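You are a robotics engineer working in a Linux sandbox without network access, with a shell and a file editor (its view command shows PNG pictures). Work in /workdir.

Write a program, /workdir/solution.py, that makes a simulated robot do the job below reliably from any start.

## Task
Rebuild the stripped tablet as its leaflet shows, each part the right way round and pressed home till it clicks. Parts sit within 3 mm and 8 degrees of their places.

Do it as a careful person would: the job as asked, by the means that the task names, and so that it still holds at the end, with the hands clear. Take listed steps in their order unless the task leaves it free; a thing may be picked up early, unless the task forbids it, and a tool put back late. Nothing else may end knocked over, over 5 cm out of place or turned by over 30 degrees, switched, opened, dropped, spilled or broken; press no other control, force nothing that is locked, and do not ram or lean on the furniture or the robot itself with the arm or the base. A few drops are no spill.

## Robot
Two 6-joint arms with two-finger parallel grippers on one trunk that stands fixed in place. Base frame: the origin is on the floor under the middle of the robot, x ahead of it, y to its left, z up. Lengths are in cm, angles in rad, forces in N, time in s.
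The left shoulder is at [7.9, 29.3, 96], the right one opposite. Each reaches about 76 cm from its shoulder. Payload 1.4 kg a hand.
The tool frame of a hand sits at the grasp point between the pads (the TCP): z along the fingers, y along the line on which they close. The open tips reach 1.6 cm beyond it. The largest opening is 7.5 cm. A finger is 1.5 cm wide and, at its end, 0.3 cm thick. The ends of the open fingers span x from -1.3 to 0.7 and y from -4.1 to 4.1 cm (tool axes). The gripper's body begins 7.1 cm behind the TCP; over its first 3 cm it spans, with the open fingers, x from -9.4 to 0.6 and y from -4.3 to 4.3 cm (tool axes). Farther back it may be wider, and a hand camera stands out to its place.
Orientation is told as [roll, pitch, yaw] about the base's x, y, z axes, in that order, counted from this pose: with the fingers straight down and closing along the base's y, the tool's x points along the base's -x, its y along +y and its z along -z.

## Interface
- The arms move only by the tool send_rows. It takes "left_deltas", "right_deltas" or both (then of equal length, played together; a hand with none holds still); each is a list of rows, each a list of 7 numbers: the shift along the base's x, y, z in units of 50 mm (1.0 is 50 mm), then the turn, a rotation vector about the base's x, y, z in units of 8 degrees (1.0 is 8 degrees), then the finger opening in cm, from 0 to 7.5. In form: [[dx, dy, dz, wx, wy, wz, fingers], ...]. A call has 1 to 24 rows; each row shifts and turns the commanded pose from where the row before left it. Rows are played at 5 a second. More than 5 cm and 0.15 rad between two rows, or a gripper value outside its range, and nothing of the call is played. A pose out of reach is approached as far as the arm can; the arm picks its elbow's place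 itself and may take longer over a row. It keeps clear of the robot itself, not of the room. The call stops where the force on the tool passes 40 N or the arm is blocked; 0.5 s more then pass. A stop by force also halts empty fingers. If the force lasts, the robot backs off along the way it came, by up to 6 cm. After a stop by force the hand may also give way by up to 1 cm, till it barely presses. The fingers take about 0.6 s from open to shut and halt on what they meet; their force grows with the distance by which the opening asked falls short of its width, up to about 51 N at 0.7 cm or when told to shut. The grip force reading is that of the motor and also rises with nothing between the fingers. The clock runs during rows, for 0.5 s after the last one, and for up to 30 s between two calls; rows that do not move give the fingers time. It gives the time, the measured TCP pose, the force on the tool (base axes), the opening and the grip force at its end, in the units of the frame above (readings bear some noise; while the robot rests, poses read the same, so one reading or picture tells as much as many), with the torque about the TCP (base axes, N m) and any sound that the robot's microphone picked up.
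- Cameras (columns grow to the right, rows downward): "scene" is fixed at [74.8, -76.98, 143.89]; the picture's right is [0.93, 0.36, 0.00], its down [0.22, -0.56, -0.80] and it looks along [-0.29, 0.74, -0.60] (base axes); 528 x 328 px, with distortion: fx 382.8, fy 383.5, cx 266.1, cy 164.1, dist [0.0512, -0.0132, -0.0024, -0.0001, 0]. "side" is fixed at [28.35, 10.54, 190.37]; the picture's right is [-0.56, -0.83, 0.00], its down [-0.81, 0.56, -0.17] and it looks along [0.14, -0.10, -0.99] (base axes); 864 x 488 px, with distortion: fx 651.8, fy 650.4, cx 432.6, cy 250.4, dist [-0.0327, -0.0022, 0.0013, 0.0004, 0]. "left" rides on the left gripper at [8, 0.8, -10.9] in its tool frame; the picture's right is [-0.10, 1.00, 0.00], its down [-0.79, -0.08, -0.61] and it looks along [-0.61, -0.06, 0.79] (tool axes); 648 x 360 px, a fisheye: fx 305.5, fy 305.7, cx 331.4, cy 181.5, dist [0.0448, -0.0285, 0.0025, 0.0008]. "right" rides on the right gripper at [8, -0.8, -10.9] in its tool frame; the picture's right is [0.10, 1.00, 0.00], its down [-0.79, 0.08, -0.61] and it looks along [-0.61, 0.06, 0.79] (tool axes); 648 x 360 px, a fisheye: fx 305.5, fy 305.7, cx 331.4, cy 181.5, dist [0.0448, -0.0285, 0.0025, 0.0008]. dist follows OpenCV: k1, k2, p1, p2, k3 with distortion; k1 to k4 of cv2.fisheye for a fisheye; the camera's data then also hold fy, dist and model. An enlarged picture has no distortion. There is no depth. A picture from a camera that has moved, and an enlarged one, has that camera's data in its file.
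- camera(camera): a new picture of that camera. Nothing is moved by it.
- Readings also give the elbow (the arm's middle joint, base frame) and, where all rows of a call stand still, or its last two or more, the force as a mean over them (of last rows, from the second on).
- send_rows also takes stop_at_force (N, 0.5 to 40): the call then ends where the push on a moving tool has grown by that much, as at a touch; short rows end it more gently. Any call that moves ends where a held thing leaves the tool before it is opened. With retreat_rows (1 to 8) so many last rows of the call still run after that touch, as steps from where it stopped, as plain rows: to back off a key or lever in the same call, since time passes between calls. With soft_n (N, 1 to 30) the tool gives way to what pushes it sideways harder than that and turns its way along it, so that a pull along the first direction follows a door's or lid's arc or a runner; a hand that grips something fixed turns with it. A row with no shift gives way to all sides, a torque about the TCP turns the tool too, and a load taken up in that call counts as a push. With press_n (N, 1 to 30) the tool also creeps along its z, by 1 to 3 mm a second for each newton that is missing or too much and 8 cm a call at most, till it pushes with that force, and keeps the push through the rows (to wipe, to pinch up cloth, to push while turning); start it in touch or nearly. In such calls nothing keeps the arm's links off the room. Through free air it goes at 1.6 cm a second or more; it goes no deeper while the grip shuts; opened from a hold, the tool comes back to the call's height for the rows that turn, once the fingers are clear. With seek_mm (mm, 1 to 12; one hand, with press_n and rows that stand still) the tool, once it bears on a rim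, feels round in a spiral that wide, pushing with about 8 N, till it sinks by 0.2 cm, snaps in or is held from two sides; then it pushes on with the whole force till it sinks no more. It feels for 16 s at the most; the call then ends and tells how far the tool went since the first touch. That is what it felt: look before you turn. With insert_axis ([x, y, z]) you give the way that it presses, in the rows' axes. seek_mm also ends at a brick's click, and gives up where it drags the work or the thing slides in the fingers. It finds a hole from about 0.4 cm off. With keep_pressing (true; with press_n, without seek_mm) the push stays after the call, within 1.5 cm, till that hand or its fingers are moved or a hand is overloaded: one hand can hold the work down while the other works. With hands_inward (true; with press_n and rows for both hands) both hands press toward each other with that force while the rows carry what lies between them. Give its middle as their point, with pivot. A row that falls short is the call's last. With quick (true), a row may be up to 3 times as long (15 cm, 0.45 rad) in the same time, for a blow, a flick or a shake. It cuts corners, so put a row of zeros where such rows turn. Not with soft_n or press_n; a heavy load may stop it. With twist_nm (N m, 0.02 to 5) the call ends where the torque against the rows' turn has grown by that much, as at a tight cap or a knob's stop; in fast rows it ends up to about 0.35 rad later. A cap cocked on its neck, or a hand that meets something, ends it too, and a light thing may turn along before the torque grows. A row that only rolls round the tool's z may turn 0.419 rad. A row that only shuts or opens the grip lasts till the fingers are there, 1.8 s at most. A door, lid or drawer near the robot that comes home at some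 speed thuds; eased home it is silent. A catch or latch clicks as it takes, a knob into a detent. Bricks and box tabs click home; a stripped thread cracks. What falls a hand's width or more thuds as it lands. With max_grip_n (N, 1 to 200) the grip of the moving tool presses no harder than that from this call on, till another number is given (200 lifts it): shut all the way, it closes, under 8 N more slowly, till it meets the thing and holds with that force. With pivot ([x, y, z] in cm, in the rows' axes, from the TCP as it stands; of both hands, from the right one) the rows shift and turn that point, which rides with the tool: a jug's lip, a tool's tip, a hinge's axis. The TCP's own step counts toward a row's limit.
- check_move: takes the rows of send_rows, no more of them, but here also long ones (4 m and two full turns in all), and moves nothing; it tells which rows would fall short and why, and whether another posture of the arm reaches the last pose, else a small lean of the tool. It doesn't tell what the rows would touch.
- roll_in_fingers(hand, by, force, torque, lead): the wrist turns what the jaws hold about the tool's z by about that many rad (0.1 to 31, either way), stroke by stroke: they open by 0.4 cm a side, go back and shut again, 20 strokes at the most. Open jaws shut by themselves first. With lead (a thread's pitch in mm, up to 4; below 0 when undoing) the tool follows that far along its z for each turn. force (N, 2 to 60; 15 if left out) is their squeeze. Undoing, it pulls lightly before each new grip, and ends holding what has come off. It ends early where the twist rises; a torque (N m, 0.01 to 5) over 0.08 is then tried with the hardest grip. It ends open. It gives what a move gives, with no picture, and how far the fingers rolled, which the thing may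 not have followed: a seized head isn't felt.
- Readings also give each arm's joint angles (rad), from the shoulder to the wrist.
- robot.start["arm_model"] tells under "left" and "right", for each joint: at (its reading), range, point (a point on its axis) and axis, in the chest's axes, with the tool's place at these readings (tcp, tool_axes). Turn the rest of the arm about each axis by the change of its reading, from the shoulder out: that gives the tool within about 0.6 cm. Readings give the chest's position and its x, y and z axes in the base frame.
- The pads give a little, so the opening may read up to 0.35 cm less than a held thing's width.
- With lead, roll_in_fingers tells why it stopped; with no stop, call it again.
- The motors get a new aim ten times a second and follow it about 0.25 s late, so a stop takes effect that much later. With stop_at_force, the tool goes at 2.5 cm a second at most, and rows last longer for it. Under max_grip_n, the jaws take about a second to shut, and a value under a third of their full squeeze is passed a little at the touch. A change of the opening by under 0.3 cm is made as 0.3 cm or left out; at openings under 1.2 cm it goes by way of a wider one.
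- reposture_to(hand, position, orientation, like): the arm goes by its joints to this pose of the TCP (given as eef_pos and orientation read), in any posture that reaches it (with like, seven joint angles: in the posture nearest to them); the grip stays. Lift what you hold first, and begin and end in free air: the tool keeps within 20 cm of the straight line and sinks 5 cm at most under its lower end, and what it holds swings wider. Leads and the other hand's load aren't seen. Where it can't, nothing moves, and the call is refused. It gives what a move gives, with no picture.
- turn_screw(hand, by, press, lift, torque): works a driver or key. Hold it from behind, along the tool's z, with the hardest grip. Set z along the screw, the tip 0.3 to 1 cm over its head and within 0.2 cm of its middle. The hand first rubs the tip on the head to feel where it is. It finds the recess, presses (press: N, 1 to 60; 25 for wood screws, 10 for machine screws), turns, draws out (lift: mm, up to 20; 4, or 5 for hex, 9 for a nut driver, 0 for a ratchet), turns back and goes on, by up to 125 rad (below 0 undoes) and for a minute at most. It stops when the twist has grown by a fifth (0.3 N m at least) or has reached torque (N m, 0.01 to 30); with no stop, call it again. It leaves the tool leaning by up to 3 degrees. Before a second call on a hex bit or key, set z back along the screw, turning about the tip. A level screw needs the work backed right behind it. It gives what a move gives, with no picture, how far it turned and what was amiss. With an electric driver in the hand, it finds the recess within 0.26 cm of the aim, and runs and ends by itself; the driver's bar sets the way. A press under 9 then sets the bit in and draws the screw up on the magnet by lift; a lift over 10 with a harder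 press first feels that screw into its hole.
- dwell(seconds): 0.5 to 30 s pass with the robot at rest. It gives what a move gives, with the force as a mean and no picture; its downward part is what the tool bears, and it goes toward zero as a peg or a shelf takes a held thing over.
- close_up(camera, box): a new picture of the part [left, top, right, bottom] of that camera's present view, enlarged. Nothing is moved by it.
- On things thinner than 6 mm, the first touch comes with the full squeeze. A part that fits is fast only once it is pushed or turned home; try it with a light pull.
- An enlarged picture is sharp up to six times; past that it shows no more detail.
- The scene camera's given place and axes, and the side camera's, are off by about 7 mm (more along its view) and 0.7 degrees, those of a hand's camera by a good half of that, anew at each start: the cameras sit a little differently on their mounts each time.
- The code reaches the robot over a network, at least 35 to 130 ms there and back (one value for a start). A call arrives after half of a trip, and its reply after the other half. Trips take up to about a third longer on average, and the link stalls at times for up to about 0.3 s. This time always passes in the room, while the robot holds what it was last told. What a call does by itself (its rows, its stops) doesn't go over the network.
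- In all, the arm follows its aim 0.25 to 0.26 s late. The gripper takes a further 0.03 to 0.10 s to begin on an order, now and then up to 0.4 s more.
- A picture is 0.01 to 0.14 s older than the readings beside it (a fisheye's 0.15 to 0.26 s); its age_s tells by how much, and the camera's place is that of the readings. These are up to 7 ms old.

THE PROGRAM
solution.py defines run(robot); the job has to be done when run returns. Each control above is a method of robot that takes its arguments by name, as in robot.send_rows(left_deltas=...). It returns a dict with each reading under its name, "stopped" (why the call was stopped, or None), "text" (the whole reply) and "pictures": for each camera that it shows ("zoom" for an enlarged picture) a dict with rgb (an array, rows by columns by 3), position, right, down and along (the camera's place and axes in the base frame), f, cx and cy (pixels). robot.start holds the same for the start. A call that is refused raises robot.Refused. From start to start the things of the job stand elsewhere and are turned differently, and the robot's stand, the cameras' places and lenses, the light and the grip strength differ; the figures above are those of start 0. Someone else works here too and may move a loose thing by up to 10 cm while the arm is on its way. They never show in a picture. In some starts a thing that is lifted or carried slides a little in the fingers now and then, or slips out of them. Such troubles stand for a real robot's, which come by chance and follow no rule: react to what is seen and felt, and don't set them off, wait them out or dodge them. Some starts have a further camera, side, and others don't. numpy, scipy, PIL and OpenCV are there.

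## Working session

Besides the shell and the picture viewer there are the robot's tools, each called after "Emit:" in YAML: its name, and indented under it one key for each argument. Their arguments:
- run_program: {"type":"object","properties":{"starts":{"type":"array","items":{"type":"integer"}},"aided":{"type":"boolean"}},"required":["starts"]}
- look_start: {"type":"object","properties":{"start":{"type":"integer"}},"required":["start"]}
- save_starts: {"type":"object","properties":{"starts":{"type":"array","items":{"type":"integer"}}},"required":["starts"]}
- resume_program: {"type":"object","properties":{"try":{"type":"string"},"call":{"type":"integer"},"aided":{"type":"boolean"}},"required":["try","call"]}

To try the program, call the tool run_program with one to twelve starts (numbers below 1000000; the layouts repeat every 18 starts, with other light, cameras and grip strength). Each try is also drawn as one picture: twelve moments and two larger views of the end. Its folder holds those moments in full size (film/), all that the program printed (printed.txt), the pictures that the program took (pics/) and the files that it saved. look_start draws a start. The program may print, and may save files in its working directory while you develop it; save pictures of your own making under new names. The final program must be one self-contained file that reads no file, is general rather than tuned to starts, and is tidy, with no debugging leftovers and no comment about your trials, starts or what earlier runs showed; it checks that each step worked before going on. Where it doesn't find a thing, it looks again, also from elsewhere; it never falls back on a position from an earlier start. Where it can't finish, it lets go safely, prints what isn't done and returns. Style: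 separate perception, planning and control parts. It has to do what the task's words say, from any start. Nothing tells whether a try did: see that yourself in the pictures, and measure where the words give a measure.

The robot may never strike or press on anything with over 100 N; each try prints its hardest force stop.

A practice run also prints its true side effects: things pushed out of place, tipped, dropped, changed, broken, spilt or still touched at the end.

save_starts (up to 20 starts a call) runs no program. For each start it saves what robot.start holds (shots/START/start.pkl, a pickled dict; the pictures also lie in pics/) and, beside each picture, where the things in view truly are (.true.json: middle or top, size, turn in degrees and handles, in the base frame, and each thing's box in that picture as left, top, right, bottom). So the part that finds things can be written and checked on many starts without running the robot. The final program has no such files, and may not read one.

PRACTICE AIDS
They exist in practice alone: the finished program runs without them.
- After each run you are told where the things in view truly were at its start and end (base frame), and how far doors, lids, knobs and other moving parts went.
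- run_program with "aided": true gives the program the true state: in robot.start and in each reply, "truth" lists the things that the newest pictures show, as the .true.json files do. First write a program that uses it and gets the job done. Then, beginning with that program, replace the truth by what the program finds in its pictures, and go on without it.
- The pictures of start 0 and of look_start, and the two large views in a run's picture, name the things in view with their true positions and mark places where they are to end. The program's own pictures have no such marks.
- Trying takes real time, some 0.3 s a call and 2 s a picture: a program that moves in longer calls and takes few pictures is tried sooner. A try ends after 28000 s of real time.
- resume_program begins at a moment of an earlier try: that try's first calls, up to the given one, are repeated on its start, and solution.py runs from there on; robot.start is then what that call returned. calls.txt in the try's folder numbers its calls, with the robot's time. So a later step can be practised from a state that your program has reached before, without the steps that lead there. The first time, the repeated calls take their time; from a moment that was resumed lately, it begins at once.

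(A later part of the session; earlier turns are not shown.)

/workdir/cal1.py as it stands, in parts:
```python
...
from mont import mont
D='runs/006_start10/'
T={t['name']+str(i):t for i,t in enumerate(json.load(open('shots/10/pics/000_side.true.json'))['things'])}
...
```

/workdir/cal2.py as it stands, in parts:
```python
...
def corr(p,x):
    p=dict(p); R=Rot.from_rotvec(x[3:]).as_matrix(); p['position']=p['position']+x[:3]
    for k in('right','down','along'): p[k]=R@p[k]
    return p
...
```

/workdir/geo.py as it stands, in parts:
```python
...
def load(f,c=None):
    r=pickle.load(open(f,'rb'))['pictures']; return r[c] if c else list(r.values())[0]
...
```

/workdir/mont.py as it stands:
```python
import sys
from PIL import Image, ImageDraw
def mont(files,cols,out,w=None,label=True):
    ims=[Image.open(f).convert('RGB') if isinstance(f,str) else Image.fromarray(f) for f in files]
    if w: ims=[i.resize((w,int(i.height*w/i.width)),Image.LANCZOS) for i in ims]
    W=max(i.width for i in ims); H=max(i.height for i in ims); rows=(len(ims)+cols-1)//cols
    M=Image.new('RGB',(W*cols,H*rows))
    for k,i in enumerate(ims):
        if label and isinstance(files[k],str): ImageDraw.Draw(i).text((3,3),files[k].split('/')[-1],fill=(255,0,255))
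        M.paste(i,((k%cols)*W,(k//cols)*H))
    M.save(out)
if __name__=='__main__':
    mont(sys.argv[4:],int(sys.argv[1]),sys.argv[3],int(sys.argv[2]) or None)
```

View /workdir/v/a.png

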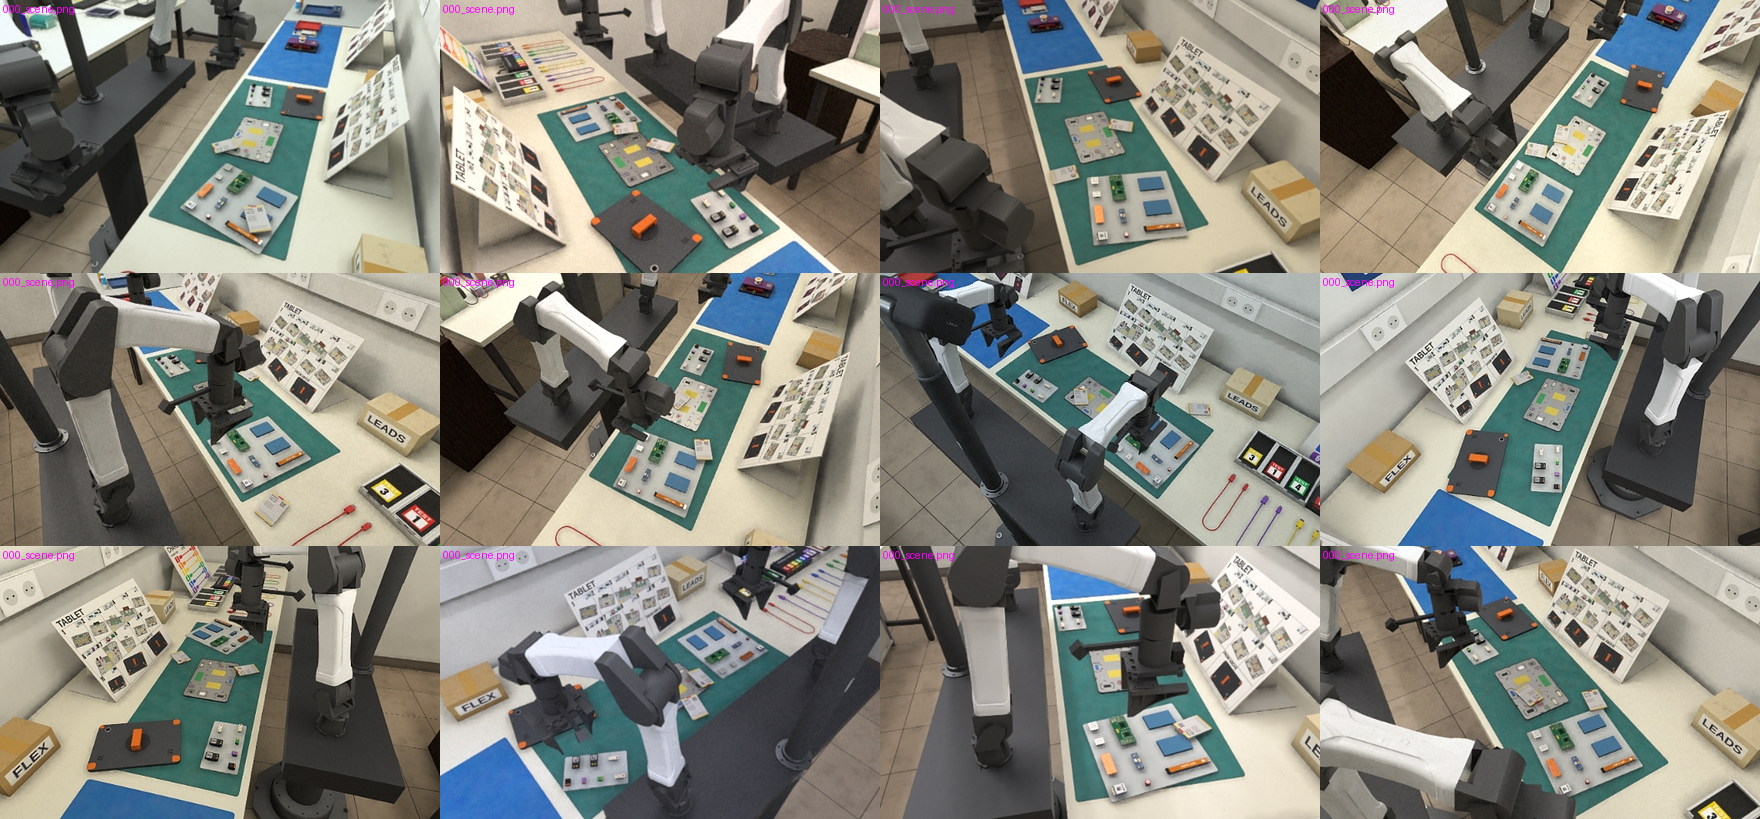

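```bash
cd /workdir; cat > src/00_head.py <<'EOF'
"""Rebuild the stripped tablet in the order of its leaflet.

Layout of this file
  geometry    rigid transforms
  catalogue   shape, print and seat of every part, and the order of the leaflet
  perception  pictures, search and edge fitting of the catalogue's models
  planning    arm kinematics, choice of hand and grip
  control     friction-aware arm motion, looking, picking, placing, pressing
  job         the leaflet's steps with their checks and retries

Lengths are in cm, angles in rad, forces in N.
"""
import itertools
from collections import namedtuple

import cv2
import numpy as np
from scipy.spatial.transform import Rotation


# ============================================================================
# Geometry
# ============================================================================

def pose(xyz=(0, 0, 0), rot=None):
    """A 4x4 transform from a position and a rotation matrix."""
    T = np.eye(4)
    T[:3, 3] = xyz
    if rot is not None:
        T[:3, :3] = rot
    return T


def turn(rotvec):
    return cv2.Rodrigues(np.asarray(rotvec, float))[0]


def rotvec(R):
    return Rotation.from_matrix(R[:3, :3]).as_rotvec()


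def flat(x, y, z=0.0, yaw=0.0):
    """The pose of a thing that lies level."""
    return pose((x, y, z), turn((0, 0, yaw)))


def inv(T):
    return pose(-T[:3, :3].T @ T[:3, 3], T[:3, :3].T)


def apply(T, points):
    return np.asarray(points, float) @ T[:3, :3].T + T[:3, 3]


def step(xi):
    """A small motion (shift, rotation vector) as a transform."""
    return pose(xi[:3], turn(xi[3:]))


def unstep(T):
    return np.r_[T[:3, 3], rotvec(T)]


def wrap(angle):
    return (angle + np.pi) % (2 * np.pi) - np.pi


def yaw_of(T):
    return np.arctan2(T[1, 0] - T[0, 1], T[0, 0] + T[1, 1])


def tilt_of(T):
    return np.arccos(np.clip(T[2, 2], -1, 1))


def levelled(T, z=None):
    return flat(T[0, 3], T[1, 3], T[2, 3] if z is None else z, yaw_of(T))


def unit(v):
    return v / np.maximum(np.linalg.norm(v, axis=-1, keepdims=True), 1e-9)

EOF
cat > src/10_catalogue.py <<'EOF'

# ============================================================================
# Catalogue
# ============================================================================
# A model is a pile of upright prisms in painting order; a print is a prism of
# no height. Its frame lies at the middle of its underside, turned as in the
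# leaflet: x to the right, y towards the main board's end, z up.

Block = namedtuple("Block", "outline z0 z1 colour shiny")

BLACK, DARK, SILVER, WHITE = (35, 35, 37), (66, 66, 70), (190, 190, 190), (215, 212, 208)
GOLD, ORANGE, RED, YELLOW = (200, 170, 75), (195, 100, 35), (180, 50, 48), (195, 170, 55)
GREEN, BLUE, PURPLE = (55, 125, 72), (55, 92, 150), (118, 68, 145)
GREY, MAT, BENCH = (165, 165, 165), (52, 98, 94), (195, 190, 170)


def rounded(x, y, w, h, r=0.0):
    """Anticlockwise outline of a rectangle with rounded corners."""
    if r == 0:
        return np.array([(x + w / 2, y + h / 2), (x - w / 2, y + h / 2),
                         (x - w / 2, y - h / 2), (x + w / 2, y - h / 2)])
    rx, ry = min(r, w / 2), min(r, h / 2)
    count = 3 if r < 0.2 else 5 if r < 1.5 else 10
    points = []
    for k, (sx, sy) in enumerate(((1, 1), (-1, 1), (-1, -1), (1, -1))):
        for a in np.linspace(k, k + 1, count) * np.pi / 2:
            points.append((x + sx * (w / 2 - rx) + rx * np.cos(a),
                           y + sy * (h / 2 - ry) + ry * np.sin(a)))
    points = np.array(points)
    return points[np.linalg.norm(points - np.roll(points, 1, 0), axis=1) > 1e-6]


def box(x, y, w, h, z0, z1, colour, r=0.0, shiny=False):
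    return Block(rounded(x, y, w, h, r), z0, z1, colour, shiny)


def mark(x, y, w, h, z, colour, r=0.0):
    return box(x, y, w, h, z, z, colour, r)


def fence(x, y, w, h, z0, z1, thick, colour):
    """The guide walls round a seat; long sides have only their ends walled."""
    walls = []
    for side in (-1, 1):
        gap = side * (0.05 + thick / 2)
        for at, length in ([(0, w)] if w < 2.4 else [(w / 2 - 0.3, 0.6), (0.3 - w / 2, 0.6)]):
            walls.append(box(x + at, y + side * h / 2 + gap, length, thick, z0, z1, colour))
        for at, length in ([(0, h)] if h < 2.4 else [(h / 2 - 0.3, 0.6), (0.3 - h / 2, 0.6)]):
            walls.append(box(x + side * w / 2 + gap, y + at, thick, length, z0, z1, colour))
    return walls


class Model:
    """Blocks, with points along their edges for fitting them to a picture."""

    def __init__(self, blocks):
        self.blocks = blocks
        rows = []
        for index, b in enumerate(blocks):
            for start, end in zip(b.outline, np.roll(b.outline, -1, 0)):
                length = np.linalg.norm(end - start)
                count = max(1, int(length / 0.1))
                at = start + np.outer((np.arange(count) + 0.5) / count, end - start)
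                for lower, z in enumerate((b.z1, b.z0) if b.z1 > b.z0 else (b.z1,)):
                    rest = (z, *(end - start) / length, 0, index, lower)
                    rows.append(np.c_[at, np.tile(rest, (count, 1))])
        rows = np.vstack(rows)
        self.points, self.tangents = rows[:, :3], rows[:, 3:6]
        self.owner, self.lower = rows[:, 6].astype(int), rows[:, 7] > 0
        self.shiny = np.array([b.shiny for b in blocks])[self.owner]
        self.low, self.high = self.points.min(0), self.points.max(0)
        self.size = self.high - self.low
        self.radius = np.linalg.norm(self.points[:, :2], axis=1).max()


def main_board():
    top = 0.16
    return Model([box(0, 0, 9.2, 4.0, 0, top, (50, 103, 62), 0.2),
                  mark(0, 0, 5.8, 3.8, top, (38, 92, 52)),
                  mark(-1.4, 0.55, 1.63, 1.22, top, BLACK), mark(1.8, 0.6, 1.05, 1.15, top, BLACK),
                  mark(0, -1.22, 1.3, 0.55, top, GOLD),
                  *fence(-1.4, 0.6, 2.6, 2.2, top, 0.28, 0.1, SILVER),
                  *fence(1.8, 0.6, 1.8, 2.2, top, 0.28, 0.1, SILVER)])


def socket_board():
    return Model([box(0, 0, 4.4, 1.6, 0, 0.3, BLUE, 0.1), mark(0, 0.43, 1.02, 0.47, 0.3, GOLD),
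                  box(0, -0.44, 0.86, 0.68, 0.3, 0.6, SILVER, 0.05, True)])


def shield_can(w):
    holes = [mark(i * w * 0.228, j * 0.5, w * 0.092, 0.2, 0.3, (55, 55, 60), 1.0)
             for i in (-1, 0, 1) for j in (-1, 0, 1)]
    return Model([box(0, 0, w, 2.2, 0, 0.3, SILVER, 0.08, True), *holes])


def heat_sink():
    return Model([box(0, 0, 5.6, 2.2, 0, 0.25, (215, 125, 65))])


def ribbon():
    top = 0.4
    arrow = Block(np.array([(0, 4.3), (-0.42, 3.45), (0.42, 3.45)]), top, top, WHITE, False)
    return Model([box(0, -5.0, 1.4, 0.7, 0, top, BLACK), box(0, 5.0, 1.4, 0.7, 0, top, DARK, 0, True),
                  box(0, 0, 1.2, 9.3, top - 0.05, top, (180, 100, 32)), arrow])


def modem():
    pins = [mark(0.2 * k - 0.9, -1.25, 0.12, 0.38, 0.15, (215, 195, 120)) for k in range(10)]
    return Model([box(0, 0, 2.2, 3.0, 0, 0.15, (50, 78, 130), 0.1), *pins,
                  box(0, 0.3, 2.1, 2.3, 0.15, 0.42, WHITE, 0.08),
                  mark(0.02, 0, 0.8, 0.88, 0.42, (85, 85, 85))])


def selfie_camera():
    return Model([box(0, 0, 1.1, 1.6, 0, 0.55, PURPLE, 0.1), mark(0, 0.2, 0.34, 0.34, 0.55, WHITE, 1.0),
                  mark(0, -0.58, 0.92, 0.36, 0.55, (175, 100, 65))])


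def rear_camera():
    return Model([box(0, 0, 1.4, 1.9, 0, 0.7, BLACK, 0.1), mark(0, -0.72, 1.22, 0.36, 0.7, (185, 110, 68))])


def motor():
    return Model([box(0, 0, 1.3, 1.3, 0, 0.5, RED, 0.65), mark(0, 0, 1.0, 1.0, 0.5, SILVER, 0.5)])


def headphone_socket():
    return Model([box(0, 0, 1.6, 1.0, 0, 0.6, GREEN, 0.1), mark(0.48, 0, 0.42, 0.82, 0.6, (220, 200, 100))])


def antenna():
    top, copper = 0.55, (175, 135, 65)
    trace = [(-1.15, 0.03, 0.11, 0.6), (-0.86, 0.27, 0.68, 0.11), (-0.56, 0, 0.11, 0.64),
             (-0.29, -0.27, 0.64, 0.11), (-0.02, 0, 0.11, 0.64), (0.26, 0.27, 0.66, 0.11)]
    return Model([box(0, 0, 2.8, 1.0, 0, top, (205, 200, 190), 0.1), mark(0.98, 0, 0.52, 0.52, top, RED, 0.26),
                  *[mark(*t, top, copper) for t in trace]])


def speaker():
    top = 0.7
    slots = [mark(0, 0.16 + 0.232 * k, 1.1, 0.11, top, BLACK) for k in range(6)]
    return Model([box(0, 0, 2.0, 3.6, 0, top, (45, 45, 45), 0.15), mark(0, 0.72, 1.56, 1.66, top, SILVER, 0.3),
                  *slots, mark(-0.36, -1.42, 0.37, 0.36, top, GOLD), mark(0.36, -1.42, 0.37, 0.36, top, GOLD)])


def battery():
    top = 0.7
    return Model([box(0, 0, 5.6, 8.4, 0, top, (185, 183, 182), 0.15, True),
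                  mark(0, 3.94, 5.42, 0.33, top, YELLOW), mark(0, -3.94, 5.42, 0.33, top, YELLOW),
                  mark(0, 3.95, 1.6, 0.5, top, RED), mark(1.52, 2.62, 1.31, 1.31, top, (115, 113, 112))])


def cover():
    top = 1.2
    feet = [mark(sx * 10.8, sy * 6.8, 2.0, 2.0, top + 0.05, ORANGE, 0.7)
            for sx, sy in ((-1, -1), (1, -1), (1, 1))]
    slots = [mark(sx * 9.2, -5.0 + 0.3 * (k - 2.5) + 0.45, 1.4, 0.12, top, BLACK) for sx in (-1, 1) for k in range(6)]
    return Model([box(0, 0, 24, 16, 0, top, DARK, 1.2), *feet, *slots,
                  mark(-11.2, 7.2, 1.2, 1.2, top + 0.05, ORANGE, 0.4),
                  mark(-9.2, 5.6, 1.68, 1.68, top, SILVER, 0.84), mark(-9.2, 5.6, 1.3, 1.3, top, BLACK, 0.65),
                  box(0, 0, 2.5, 6.4, top + 0.1, top + 2.6, ORANGE, 0.2)])


MODELS = {
    "main board": main_board(), "socket board": socket_board(),
    "large can": shield_can(2.6), "small can": shield_can(1.8),
    "heat sink": heat_sink(), "ribbon": ribbon(), "modem": modem(),
    "selfie camera": selfie_camera(), "rear camera": rear_camera(),
    "motor": motor(), "headphone socket": headphone_socket(),
    "antenna": antenna(), "speaker": speaker(), "battery": battery(), "cover": cover(),
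}

# The leaflet's steps in order: the kind of part, the middle of its underside
# in the shell (whose frame lies on its floor), and the colour that marks it.
Seat = namedtuple("Seat", "kind at colour")
SEATS = [
    Seat("main board", (0, 5.4, 0), GREEN), Seat("socket board", (0, -6.6, 0), BLUE),
    Seat("large can", (-1.4, 6.0, 0.16), None), Seat("small can", (1.8, 6.0, 0.16), None),
    Seat("heat sink", (0, 6.0, 0.46), None),
    Seat("ribbon", (0, -1.0, 0.16), None),
    Seat("modem", (-9.4, 1.4, 0), WHITE), Seat("selfie camera", (-6.4, 6.2, 0), PURPLE),
    Seat("rear camera", (-9.2, 5.6, 0), BLACK),
    Seat("motor", (8.4, -1.0, 0), RED), Seat("headphone socket", (10.6, 0.2, 0), GREEN),
    Seat("antenna", (7.4, 6.6, 0), (205, 190, 145)), Seat("antenna", (9.6, 3.6, 0), (205, 190, 145)),
    Seat("speaker", (-9.2, -5.0, 0), BLACK), Seat("speaker", (9.2, -5.0, 0), BLACK),
    Seat("battery", (-4.0, -1.2, 0), YELLOW), Seat("battery", (4.0, -1.2, 0), YELLOW),
    Seat("cover", (0, 0, 0.1), None),
]

MAT_TOP = 74.2          # height of the work mat
SHELL_FLOOR = 0.35      # the shell's floor above the mat
WALL_TOP = 0.2          # guide walls above that floor
TRAY_FLOOR = 0.4        # a tray's floor above the mat
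PEDESTAL = 0.8          # a pedestal's top above the tray's floor


def shell():
    blocks = [box(0, 0, 24, 16, -SHELL_FLOOR, 0.1, DARK, 1.2), mark(0, 0, 23.64, 15.64, 0.1, GREY, 1.02)]
    for seat in SEATS:
        if seat.colour:
            (x, y, _), (w, h, _) = seat.at, MODELS[seat.kind].size
            blocks += [mark(x, y, 0.6 * w, 0.6 * h, 0, seat.colour), *fence(x, y, w, h, 0, WALL_TOP, 0.15, DARK)]
    return Model(blocks)


def tray(rows):
    """A tray's model and its pedestals as (kind, x, y); parts lie 3 cm apart in centred rows."""
    sizes = [np.array([MODELS[kind].size[:2] for kind in row]) for row in rows]
    widths = [s[:, 0].sum() + 3 * (len(s) - 1) for s in sizes]
    depth = sum(s[:, 1].max() + 3 for s in sizes) - 3
    blocks, places = [box(0, 0, max(widths) + 1.6, depth + 1.6, -TRAY_FLOOR, 0, GREY, 0.5)], []
    y = -depth / 2
    for row, size, width in zip(rows, sizes, widths):
        x, middle = -width / 2, y + size[:, 1].max() / 2
        for kind, (w, h) in zip(row, size):
            places.append((kind, x + w / 2, middle))
            blocks.append(box(x + w / 2, middle, max(w - 1, 0.8), max(h - 1, 0.8), 0, PEDESTAL, (58, 98, 138)))
            x += w + 3
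        y += size[:, 1].max() + 3
    return Model(blocks), places


MODELS["shell"] = shell()
TRAYS = {}
MODELS["large tray"], TRAYS["large tray"] = tray([
    ["large can", "small can", "heat sink", "modem"], ["main board", "socket board", "motor"],
    ["battery", "battery", "ribbon"]])
MODELS["small tray"], TRAYS["small tray"] = tray([
    ["rear camera", "selfie camera", "headphone socket", "antenna"], ["speaker", "speaker", "antenna"]])

EOF
cat > src/20_vision.py <<'EOF'

# ============================================================================
# Perception
# ============================================================================
# Bodies are (model, pose) pairs. Everything here works in the camera's frame
# unless a camera pose is passed along.

class Picture:
    """A picture with its lens. `hidden` marks pixels that the fingers cover."""

    def __init__(self, data):
        self.rgb = np.asarray(data["rgb"]).astype(np.float32)
        self.shape = self.rgb.shape[:2]
        self.f = np.array([data["f"], data.get("fy", data["f"])], float)
        self.c = np.array([data["cx"], data["cy"]], float)
        self.lens = data.get("model")
        self.dist = np.array(data["dist"], float) if self.lens else None
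        axes = np.c_[data["right"], data["down"], data["along"]]
        self.told = pose(data["position"], Rotation.from_matrix(axes).as_matrix())
        self.hidden = np.zeros(self.shape, bool)
        self._levels = {}

    def project(self, points):
        points = np.asarray(points, float)
        xy = points[..., :2] / np.maximum(points[..., 2:], 0.5)
        r2 = (xy ** 2).sum(-1, keepdims=True)
        if self.lens == "fisheye":
            r = np.sqrt(r2) + 1e-9
            a = np.arctan(r)
            xy = xy * a * np.polyval(np.r_[self.dist[3::-1], 1], np.minimum(a, 1.25) ** 2) / r
        elif self.lens:
            k1, k2, p1, p2, k3 = self.dist
            r2, x, y = np.minimum(r2, 1.5), xy[..., :1], xy[..., 1:]
            xy = xy * np.polyval([k3, k2, k1, 1], r2) + np.concatenate(
                [2 * p1 * x * y + p2 * (r2 + 2 * x * x), p1 * (r2 + 2 * y * y) + 2 * p2 * x * y], -1)
        return xy * self.f + self.c

    def shows(self, uv, margin=0):
        """Which pixels lie in the picture and clear of the fingers."""
        h, w = self.shape
        u, v = uv[..., 0], uv[..., 1]
        inside = (u >= margin) & (v >= margin) & (u < w - 1 - margin) & (v < h - 1 - margin)
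        return inside & ~self.hidden[np.clip(v, 0, h - 1).astype(int), np.clip(u, 0, w - 1).astype(int)]

    def blurred(self, scale):
        if scale not in self._levels:
            self._levels[scale] = cv2.GaussianBlur(self.rgb, (0, 0), 0.8 * scale)
        return self._levels[scale]


def sample(image, uv, interpolation=cv2.INTER_LINEAR):
    """The image's values at an array of pixel places."""
    grid = uv.reshape(len(uv), -1, 2).astype(np.float32)
    out = cv2.remap(image, grid, None, interpolation, borderMode=cv2.BORDER_REPLICATE)
    return out.reshape(uv.shape[:-1] + image.shape[2:])


def render(bodies, project, shape, up, background=MAT):
    """Paint bodies from the lowest up. Returns colours and, per pixel, the
    number of the face that shows: 2 * block for a top, one more for a side."""
    colours = np.empty(shape + (3,), np.float32)
    colours[:] = background
    faces = np.full(shape, -1, np.float32)
    firsts = np.cumsum([0] + [len(model.blocks) for model, _ in bodies])

    def paint(uv, colour, face):
        outline = np.round(np.clip(uv, -4000, 4000) * 16).astype(np.int32)
        cv2.fillConvexPoly(colours, outline, colour, shift=4)
        cv2.fillConvexPoly(faces, outline, float(face), shift=4)

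    heights = [up @ T[:3, 3] + (model.low[2] if model.low[2] < 0 else 0) for model, T in bodies]
    for k in np.argsort(heights, kind="stable"):
        model, T = bodies[k]
        for index, b in enumerate(model.blocks, firsts[k]):
            n = len(b.outline)
            points = apply(T, np.c_[np.tile(b.outline, (2, 1)), np.repeat([b.z1, b.z0], n)])
            if points[:, 2].max() < 1:
                continue
            uv = project(points)
            if (uv.max(0) < 0).any() or (uv.min(0) > shape[::-1]).any():
                continue
            if b.z1 > b.z0:
                hull = cv2.convexHull(uv.astype(np.float32))[:, 0]
                paint(hull, tuple(0.55 * v for v in b.colour), 2 * index + 1)
            paint(uv[:n], b.colour, 2 * index)
    return colours, faces


Edges = namedtuple("Edges", "points normals places strength body")
Fit = namedtuple("Fit", "pose score count spread shares")


def find_edges(picture, group, context, scale, reach):
    """Where the picture shows the edges that the group's bodies should make.

    For each visible edge point, up to three places along its normal (as
    normal . pixel) at which the colour changes in the expected way."""
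    up = group[0][1][:3, 2]
    shape = tuple(int(np.ceil(n / scale)) for n in picture.shape)
    colours, faces = render(group + context, lambda p: picture.project(p) / scale, shape, up)
    parts, first = [], 0
    for k, (model, T) in enumerate(group):
        per_point = 0.1 * picture.f[0] / max(np.linalg.norm(T[:3, 3]), 8.0)
        every = slice(None, None, max(1, int(round(3.5 * scale / per_point))))
        parts.append(np.c_[apply(T, model.points[every]), model.tangents[every] @ T[:3, :3].T,
                           2 * (first + model.owner[every]) + model.lower[every], model.shiny[every],
                           np.full(len(model.points[every]), k)])
        first += len(model.blocks)
    rows = np.vstack(parts)
    uv = picture.project(rows[:, :3])
    keep = (rows[:, 2] > 2) & picture.shows(uv, 2 * scale)
    rows, uv = rows[keep], uv[keep]
    if len(rows) < 4:
        return None
    along = unit(picture.project(rows[:, :3] + 0.01 * rows[:, 3:6]) - uv)
    normals = np.c_[-along[:, 1], along[:, 0]]
    probe = uv[:, None] / scale + normals[:, None] * np.array([-1.2, 1.9])[:, None]
    face, colour = sample(faces, probe, cv2.INTER_NEAREST), sample(colours, probe, cv2.INTER_NEAREST)
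    change = colour[:, 1] - colour[:, 0]
    contrast = np.linalg.norm(change, axis=1)
    any_sign = (face[:, 1] < 0) | (rows[:, 7] > 0)
    keep = (face[:, 0] == rows[:, 6]) & (face[:, 1] != face[:, 0]) & (any_sign | (contrast > 38))
    keep &= picture.shows(uv + 3 * scale * normals) & picture.shows(uv - 3 * scale * normals)
    if keep.sum() < 4:
        return None
    rows, uv, along, normals, change, any_sign = (a[keep] for a in (rows, uv, along, normals, change, any_sign))

    offsets = np.arange(-reach - 2, reach + 3) * scale
    grid = (uv[:, None, None] + normals[:, None, None] * offsets[:, None, None]
            + along[:, None, None] * (np.array([-1.3, 0, 1.3]) * scale)[:, None])
    profile = sample(picture.blurred(scale), grid).mean(2)
    slope = profile[:, 2:] - profile[:, :-2]
    size = np.linalg.norm(slope, axis=2)
    agree = (slope * unit(change)[:, None]).sum(2)
    response = np.where(any_sign[:, None], size, np.maximum(agree, 0))
    left, mid, right = response[:, :-2], response[:, 1:-1], response[:, 2:]
    peak = (mid > left) & (mid >= right) & (mid > 9) & (mid > 0.55 * size[:, 1:-1])
    peak &= mid > 0.25 * mid.max(1, keepdims=True)
    shift = 0.5 * (left - right) / np.minimum(left - 2 * mid + right, -1e-6)
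    best = np.argsort(-mid * peak, axis=1)[:, :3]
    places = np.take_along_axis(offsets[2:-2] + shift * scale, best, 1) + (uv * normals).sum(1)[:, None]
    strength = np.take_along_axis(np.minimum(mid / 30, 1) * peak, best, 1)
    return Edges(rows[:, :3], normals, places, strength, rows[:, 8].astype(int))


def fit(picture, group, pivot, sigma, context=(), slack=0.3, start=None):
    """Move a rigid group of bodies till its edges lie on the picture's.

    The group's poses are given relative to the frame `pivot`, whose expected
    pose in the camera's frame is known to `sigma` (three shifts and three
    turns in that frame). `slack` is how far off the first guess may look, in
    cm. The result holds the fitted pivot, the share of edges that matched (in
    all and per body), their number and the remaining uncertainty."""
    T = pivot if start is None else start
    prior = np.diag(1 / np.square(sigma))
    pixels = slack * picture.f[0] / np.linalg.norm((T @ group[0][1])[:3, 3])
    scales = [s for s in (8, 4, 2) if pixels > 3 * s]
    stages = [(s, 7, 4.0) for s in scales] + [(1, 7, 3.0), (1, 4, 1.2)]
    for scale, reach, width in stages:
        edges = find_edges(picture, [(m, T @ P) for m, P in group], list(context), scale, reach)
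        if edges is None:
            return Fit(T, 0.0, 0, np.asarray(sigma, float), np.zeros(len(group)))
        local = apply(inv(T), edges.points)
        for tolerance in np.geomspace(width, 0.9, 6) * scale:
            points = apply(T, local)
            uv = picture.project(points)
            gaps = edges.places - (uv * edges.normals).sum(1)[:, None]
            weights = edges.strength / (1 + (gaps / tolerance) ** 2) ** 2
            choice = weights.argmax(1)[:, None]
            gap, weight = np.take_along_axis(gaps, choice, 1)[:, 0], np.take_along_axis(weights, choice, 1)[:, 0]
            pull = np.stack([((picture.project(points + 0.01 * axis) - uv) * edges.normals).sum(1) / 0.01
                             for axis in T[:3, :3].T], 1)
            J = np.c_[pull, np.cross(local, pull)]
            weight = weight / (1.5 * scale) ** 2
            information = J.T @ (J * weight[:, None]) + prior
            T = T @ step(np.linalg.solve(information, J.T @ (weight * gap) - prior @ unstep(inv(pivot) @ T)))
    hit = ((np.abs(gaps) < 1.5) & (edges.strength > 0)).any(1)
    shares = np.array([hit[edges.body == k].mean() if (edges.body == k).sum() > 5 else np.nan
                       for k in range(len(group))])
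    return Fit(T, hit.mean(), int(hit.sum()), np.sqrt(np.diag(np.linalg.inv(information))), shares)


def edge_field(rgb, floor):
    """Colour gradients of about unit length, with hue weighed above brightness."""
    log = np.log(cv2.GaussianBlur(rgb, (0, 0), 1.0) + 25)
    channels = cv2.transform(log, np.array([[0.33, 0.34, 0.33], [1.4, -1.4, 0], [0.6, 0.6, -1.2]]))
    gx, gy = (cv2.Sobel(channels, cv2.CV_32F, dx, 1 - dx, scale=1 / 8) for dx in (1, 0))
    size = np.sqrt((gx ** 2 + gy ** 2).sum(2, keepdims=True) + floor ** 2)
    return gx / size, gy / size


def search(picture, camera, group, centre, reach, yaws, density, backgrounds=(MAT,), count=3):
    """Likely poses of a level group within `reach` of `centre` (its frame's
    place in the base frame), best first, as (score, pose)."""
    radius = max(model.radius + np.linalg.norm(P[:2, 3]) for model, P in group) + 3 / density
    model, P = group[0]
    plane = centre[2] + P[2, 3] + model.blocks[0].z1
    eye, view = camera[:3, 3], inv(camera)
    half, span = int(radius * density) + 1, int(reach * density) + 1
    axis = np.arange(-half - span, half + span + 1) / density
    ground = np.stack(np.broadcast_arrays(centre[0] + axis[:, None], centre[1] + axis, plane), -1)
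    points = apply(view, ground)
    uv = picture.project(points)
    seen = picture.shows(uv) & (points[..., 2] > 2)
    if not seen.any():
        return []
    shrink = picture.f[0] / np.median(np.linalg.norm(points[seen], axis=1)) / density
    top = sample(picture.blurred(max(1, int(0.5 * shrink))), uv)
    seen = cv2.erode(seen.astype(np.float32), np.ones((5, 5)))
    field = [g * seen[..., None] for g in edge_field(top, 0.025)]

    def onto_plane(points):
        rays = points @ camera[:3, :3].T
        spot = eye[:2] + rays[:, :2] * (plane - eye[2]) / np.minimum(rays[:, 2:], -0.1)
        return ((spot - centre[:2]) * density + half)[:, ::-1] * 2 + 0.5

    found = []
    for yaw, background in itertools.product(yaws, backgrounds):
        T = view @ flat(*centre, yaw)
        size = 2 * half + 1
        colours, _ = render([(m, T @ P) for m, P in group], onto_plane, (2 * size, 2 * size), T[:3, 2], background)
        template = edge_field(cv2.resize(colours, (size, size), interpolation=cv2.INTER_AREA), 0.04)
        energy = sum((g ** 2).sum(2) for g in template)
        match = sum(cv2.matchTemplate(a, b, cv2.TM_CCORR) for a, b in zip(field, template))
        match /= cv2.matchTemplate(seen, energy, cv2.TM_CCORR) + 0.25 * energy.sum()
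        for _ in range(count):
            i, j = np.unravel_index(match.argmax(), match.shape)
            found.append((1.25 * match[i, j], flat(centre[0] + (i - span) / density,
                                                   centre[1] + (j - span) / density, centre[2], yaw)))
            cv2.circle(match, (int(j), int(i)), int(0.4 * half) + 1, -1.0, -1)
    found.sort(key=lambda item: -item[0])
    distinct = []
    for score, T in found:
        if all(np.linalg.norm(T[:2, 3] - U[:2, 3]) > 0.4 * radius or abs(wrap(yaw_of(T) - yaw_of(U))) > 0.6
               for _, U in distinct):
            distinct.append((score, T))
    return distinct[:count]

EOF
cat > build.py <<'EOF'
import glob,sys
src=''.join(open(f).read() for f in sorted(glob.glob('/workdir/src/*.py')))
open('/workdir/core.py','w').write(src.rstrip()+'\n')
EOF
python3 build.py; cat > vt.py <<'EOF'
from core import *
import pickle,time
from PIL import Image
from mont import mont
def loadpic(f,c=None):
    r=pickle.load(open(f,'rb'))['pictures']; return Picture(r[c] if c else list(r.values())[0])
def overlay(pic,group,context=(),up=1,reach=4):
    im=cv2.resize(pic.rgb.astype(np.uint8),None,fx=up,fy=up,interpolation=cv2.INTER_CUBIC)
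    im[cv2.resize(pic.hidden.astype(np.uint8),None,fx=up,fy=up)>0]+=np.uint8([40,0,0])
    e=find_edges(pic,list(group),list(context),1,reach)
    if e is None: return im
    uv=pic.project(e.points); gaps=e.places-(uv*e.normals).sum(1)[:,None]; hit=((abs(gaps)<1.5)&(e.strength>0)).any(1)
    for (u,v),h in zip(uv,hit):
        u,v=int(round((u+.5)*up-.5)),int(round((v+.5)*up-.5))
        im[max(v-(up>1),0):v+1,max(u-(up>1),0):u+1]=(0,255,0) if h else (255,0,255)
        if not h: im[v:v+2,u:u+2]=(255,0,255)
    return im
def tray_group(name,skip=('battery',)):
    return [(MODELS[name],np.eye(4))]+[(MODELS[k],flat(x,y,PEDESTAL)) for k,x,y in TRAYS[name] if k not in skip]
def acquire(pic,group,W,reach=4,density=4,yr=.16,sig=(2,2,2,.1,.1,.1)):
    c=search(pic,pic.told,group,W[:3,3],reach,yaw_of(W)+np.arange(-yr,yr+.01,.08),density)
    fs=[fit(pic,group,inv(pic.told)@T,sig,slack=.9) for s,T in c[:2]]
    k=int(np.argmax([f.count*f.score for f in fs])); return c[k][0],fs[k]
EOF
cat > t1.py <<'EOF'
from vt import *
D='runs/006_start10/'
W=flat(38.5,7.99,74.55,-np.pi/2); g=[(MODELS['shell'],np.eye(4))]; ims=[]
for n in 'h_sh0 h_sh1 h_sh2 h_sh3 h_shhi h_shy h_shp h_shl0 h_shl1 h_shy2'.split():
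    pic=loadpic(D+n+'_0_zoom.png'.replace('_zoom.png','.pkl')); t=time.time()
    s,f=acquire(pic,g,W)
    E=W@inv(f.pose)@inv(pic.told); tip=apply(pic.told,[0,0,14])
    print(n,'%.2f %.2f %d'%(s,f.score,f.count),f.spread.round(4),'tip err',(apply(E,tip)-tip).round(2),np.degrees(rotvec(E)).round(2),'%.2fs'%(time.time()-t))
    ims.append(overlay(pic,[(g[0][0],f.pose)]))
mont([ims[i] for i in(0,1,4,5,6,8)],3,'v/a.png')
EOF
python3 t1.py
```

```text
h_sh0 0.61 0.75 1708 [0.0022 0.0051 0.0122 0.0011 0.0016 0.0005] tip err [ 0.33 -0.48 -0.48] [-2.61 -1.26 -4.65] 0.29s
h_sh1 0.61 0.70 1135 [0.0022 0.0042 0.0132 0.0015 0.0016 0.0005] tip err [ 0.16 -0.15 -0.36] [-2.92 -1.15 -4.44] 0.24s
h_sh2 0.64 0.67 1140 [0.0026 0.0047 0.0133 0.0017 0.0013 0.0005] tip err [ 0.53 -0.24 -0.5 ] [-2.51 -1.56 -4.55] 0.22s
h_sh3 0.57 0.68 1385 [0.0025 0.0048 0.0146 0.0014 0.0018 0.0005] tip err [ 0.25 -0.62 -0.66] [-2.75 -0.94 -4.47] 0.22s
h_shhi 0.68 0.79 1720 [0.0022 0.0035 0.0122 0.0015 0.0016 0.0004] tip err [ 0.12 -0.06 -0.52] [-3.05 -1.11 -4.35] 0.20s
h_shy 0.67 0.68 1216 [0.0041 0.0039 0.0102 0.0017 0.0012 0.0005] tip err [ 0.07 -0.35 -0.32] [-2.49 -1.33 -4.79] 0.24s
h_shp 0.59 0.67 1417 [0.0025 0.0122 0.0073 0.0007 0.0007 0.0006] tip err [ 0.32 -0.69 -0.54] [ 0.07 -0.97 -4.22] 0.23s
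h_shl0 0.50 0.76 1895 [0.0024 0.0051 0.0073 0.0009 0.0009 0.0004] tip err [-0.49 -0.19  0.44] [-0.09 -2.45  1.82] 0.21s
h_shl1 0.55 0.67 1578 [0.0021 0.003  0.0065 0.001  0.0008 0.0004] tip err [-0.57 -0.46  0.49] [ 0.29 -2.81  1.7 ] 0.23s
h_shy2 0.63 0.70 2821 [0.0021 0.0021 0.0053 0.0009 0.0007 0.0003] tip err [-0.4  -0.04  0.31] [-0.15 -2.4   1.94] 0.28s
```

View /workdir/v/a.png

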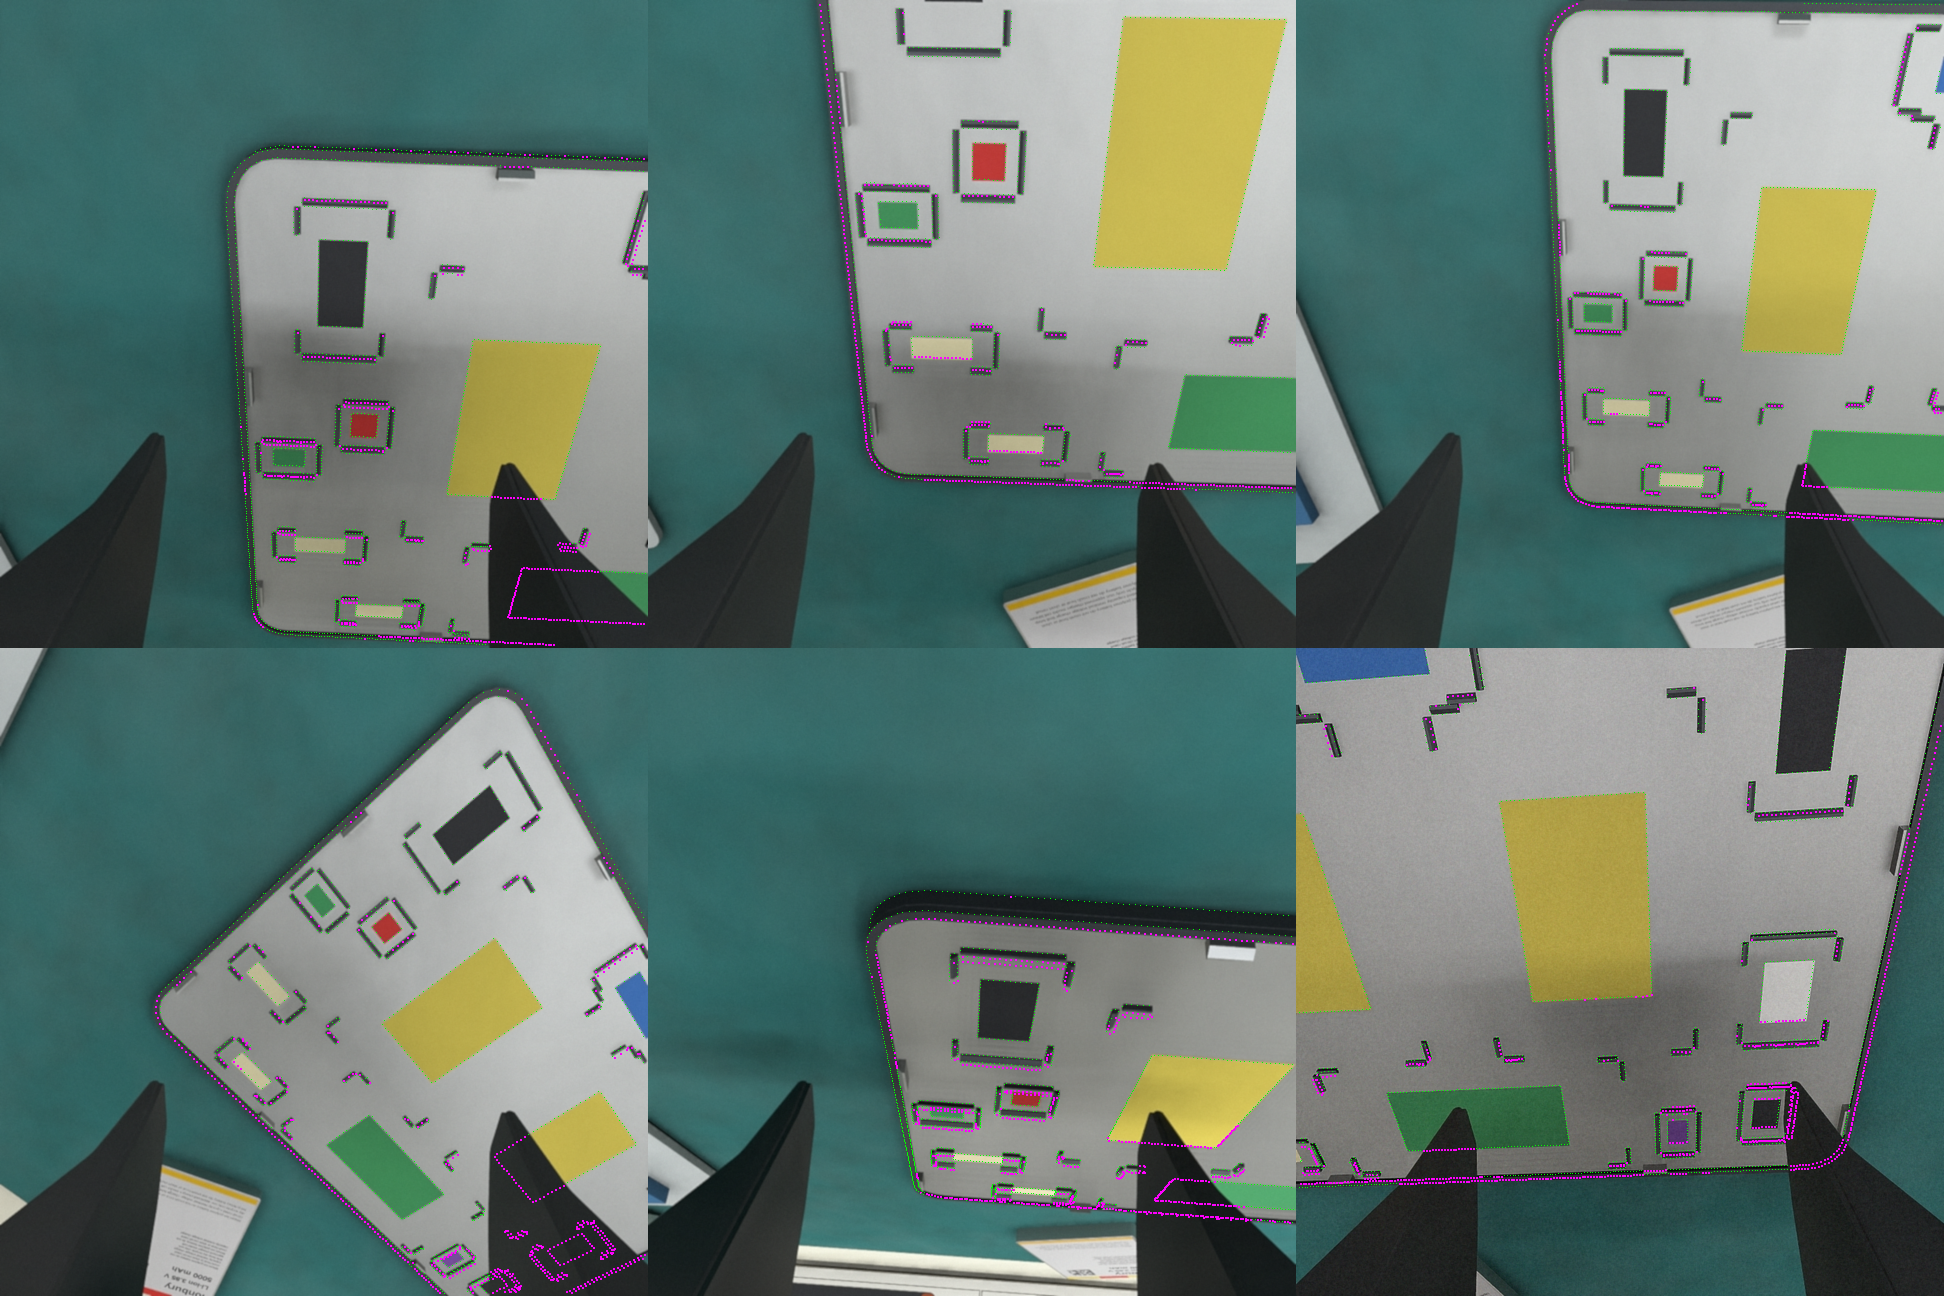

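```bash
cd /workdir; cat > t2.py <<'EOF'
from vt import *
D='runs/006_start10/'
W=flat(38.5,7.99,74.55,-np.pi/2); g=[(MODELS['shell'],np.eye(4))]
patches=[(Model([b for b in MODELS['shell'].blocks if b.z0==b.z1==0]),np.eye(4))]
def section(pic,T,o,e1,e2,half=(.4,.35),ppc=600):
    u=np.arange(-half[0],half[0],1/ppc); v=-np.arange(-half[1],half[1],1/ppc)
    P=np.array(o)+u[None,:,None]*np.array(e1,float)+v[:,None,None]*np.array(e2,float)
    im=sample(pic.rgb,pic.project(apply(T,P)),cv2.INTER_CUBIC); im=np.clip(im*1.7,0,255).astype(np.uint8)
    for x in np.arange(-2,2,.1):
        i=int(round((x+half[0])*ppc)); j=int(round((half[1]-x)*ppc)); k=2 if abs(x)<1e-6 else 8
        if 0<=i<im.shape[1]: im[::k,i]=(255,0,255)
        if 0<=j<im.shape[0]: im[j,::k]=(255,0,255)
    return im
if __name__=='__main__':
    p0=loadpic(D+'h_shp_0.pkl'); s,f=acquire(p0,g,W); p=loadpic(D+'h_shp_1.pkl')
    f=fit(p0,patches,f.pose,(1,1,1,.1,.1,.1),slack=.1); T=f.pose; print(f.score,f.spread)
    ims=[section(p,T,(9.2-1.05,-6.8,0),(1,0,0),(0,0,1)),section(p,T,(9.2+1.05,-6.8,0),(1,0,0),(0,0,1)),section(p,T,(8.4+.7,-1.65,0),(1,0,0),(0,0,1)),
     section(p,T,(11.7,-2.6,0),(1,0,0),(0,0,1),(.6,.6),350),section(p,T,(9,-8,0),(1,0,0),(0,0,1),(.6,.6),350),section(p,T,(9,-8,0),(1,0,0),(0,1,0),(.6,.6),350)]
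    mont(ims,3,'v/a.png')
EOF
python3 t2.py
```

```text
0.8155737704918032 [0.00546565 0.01882866 0.00924272 0.00091124 0.00106776 0.00112301]
```

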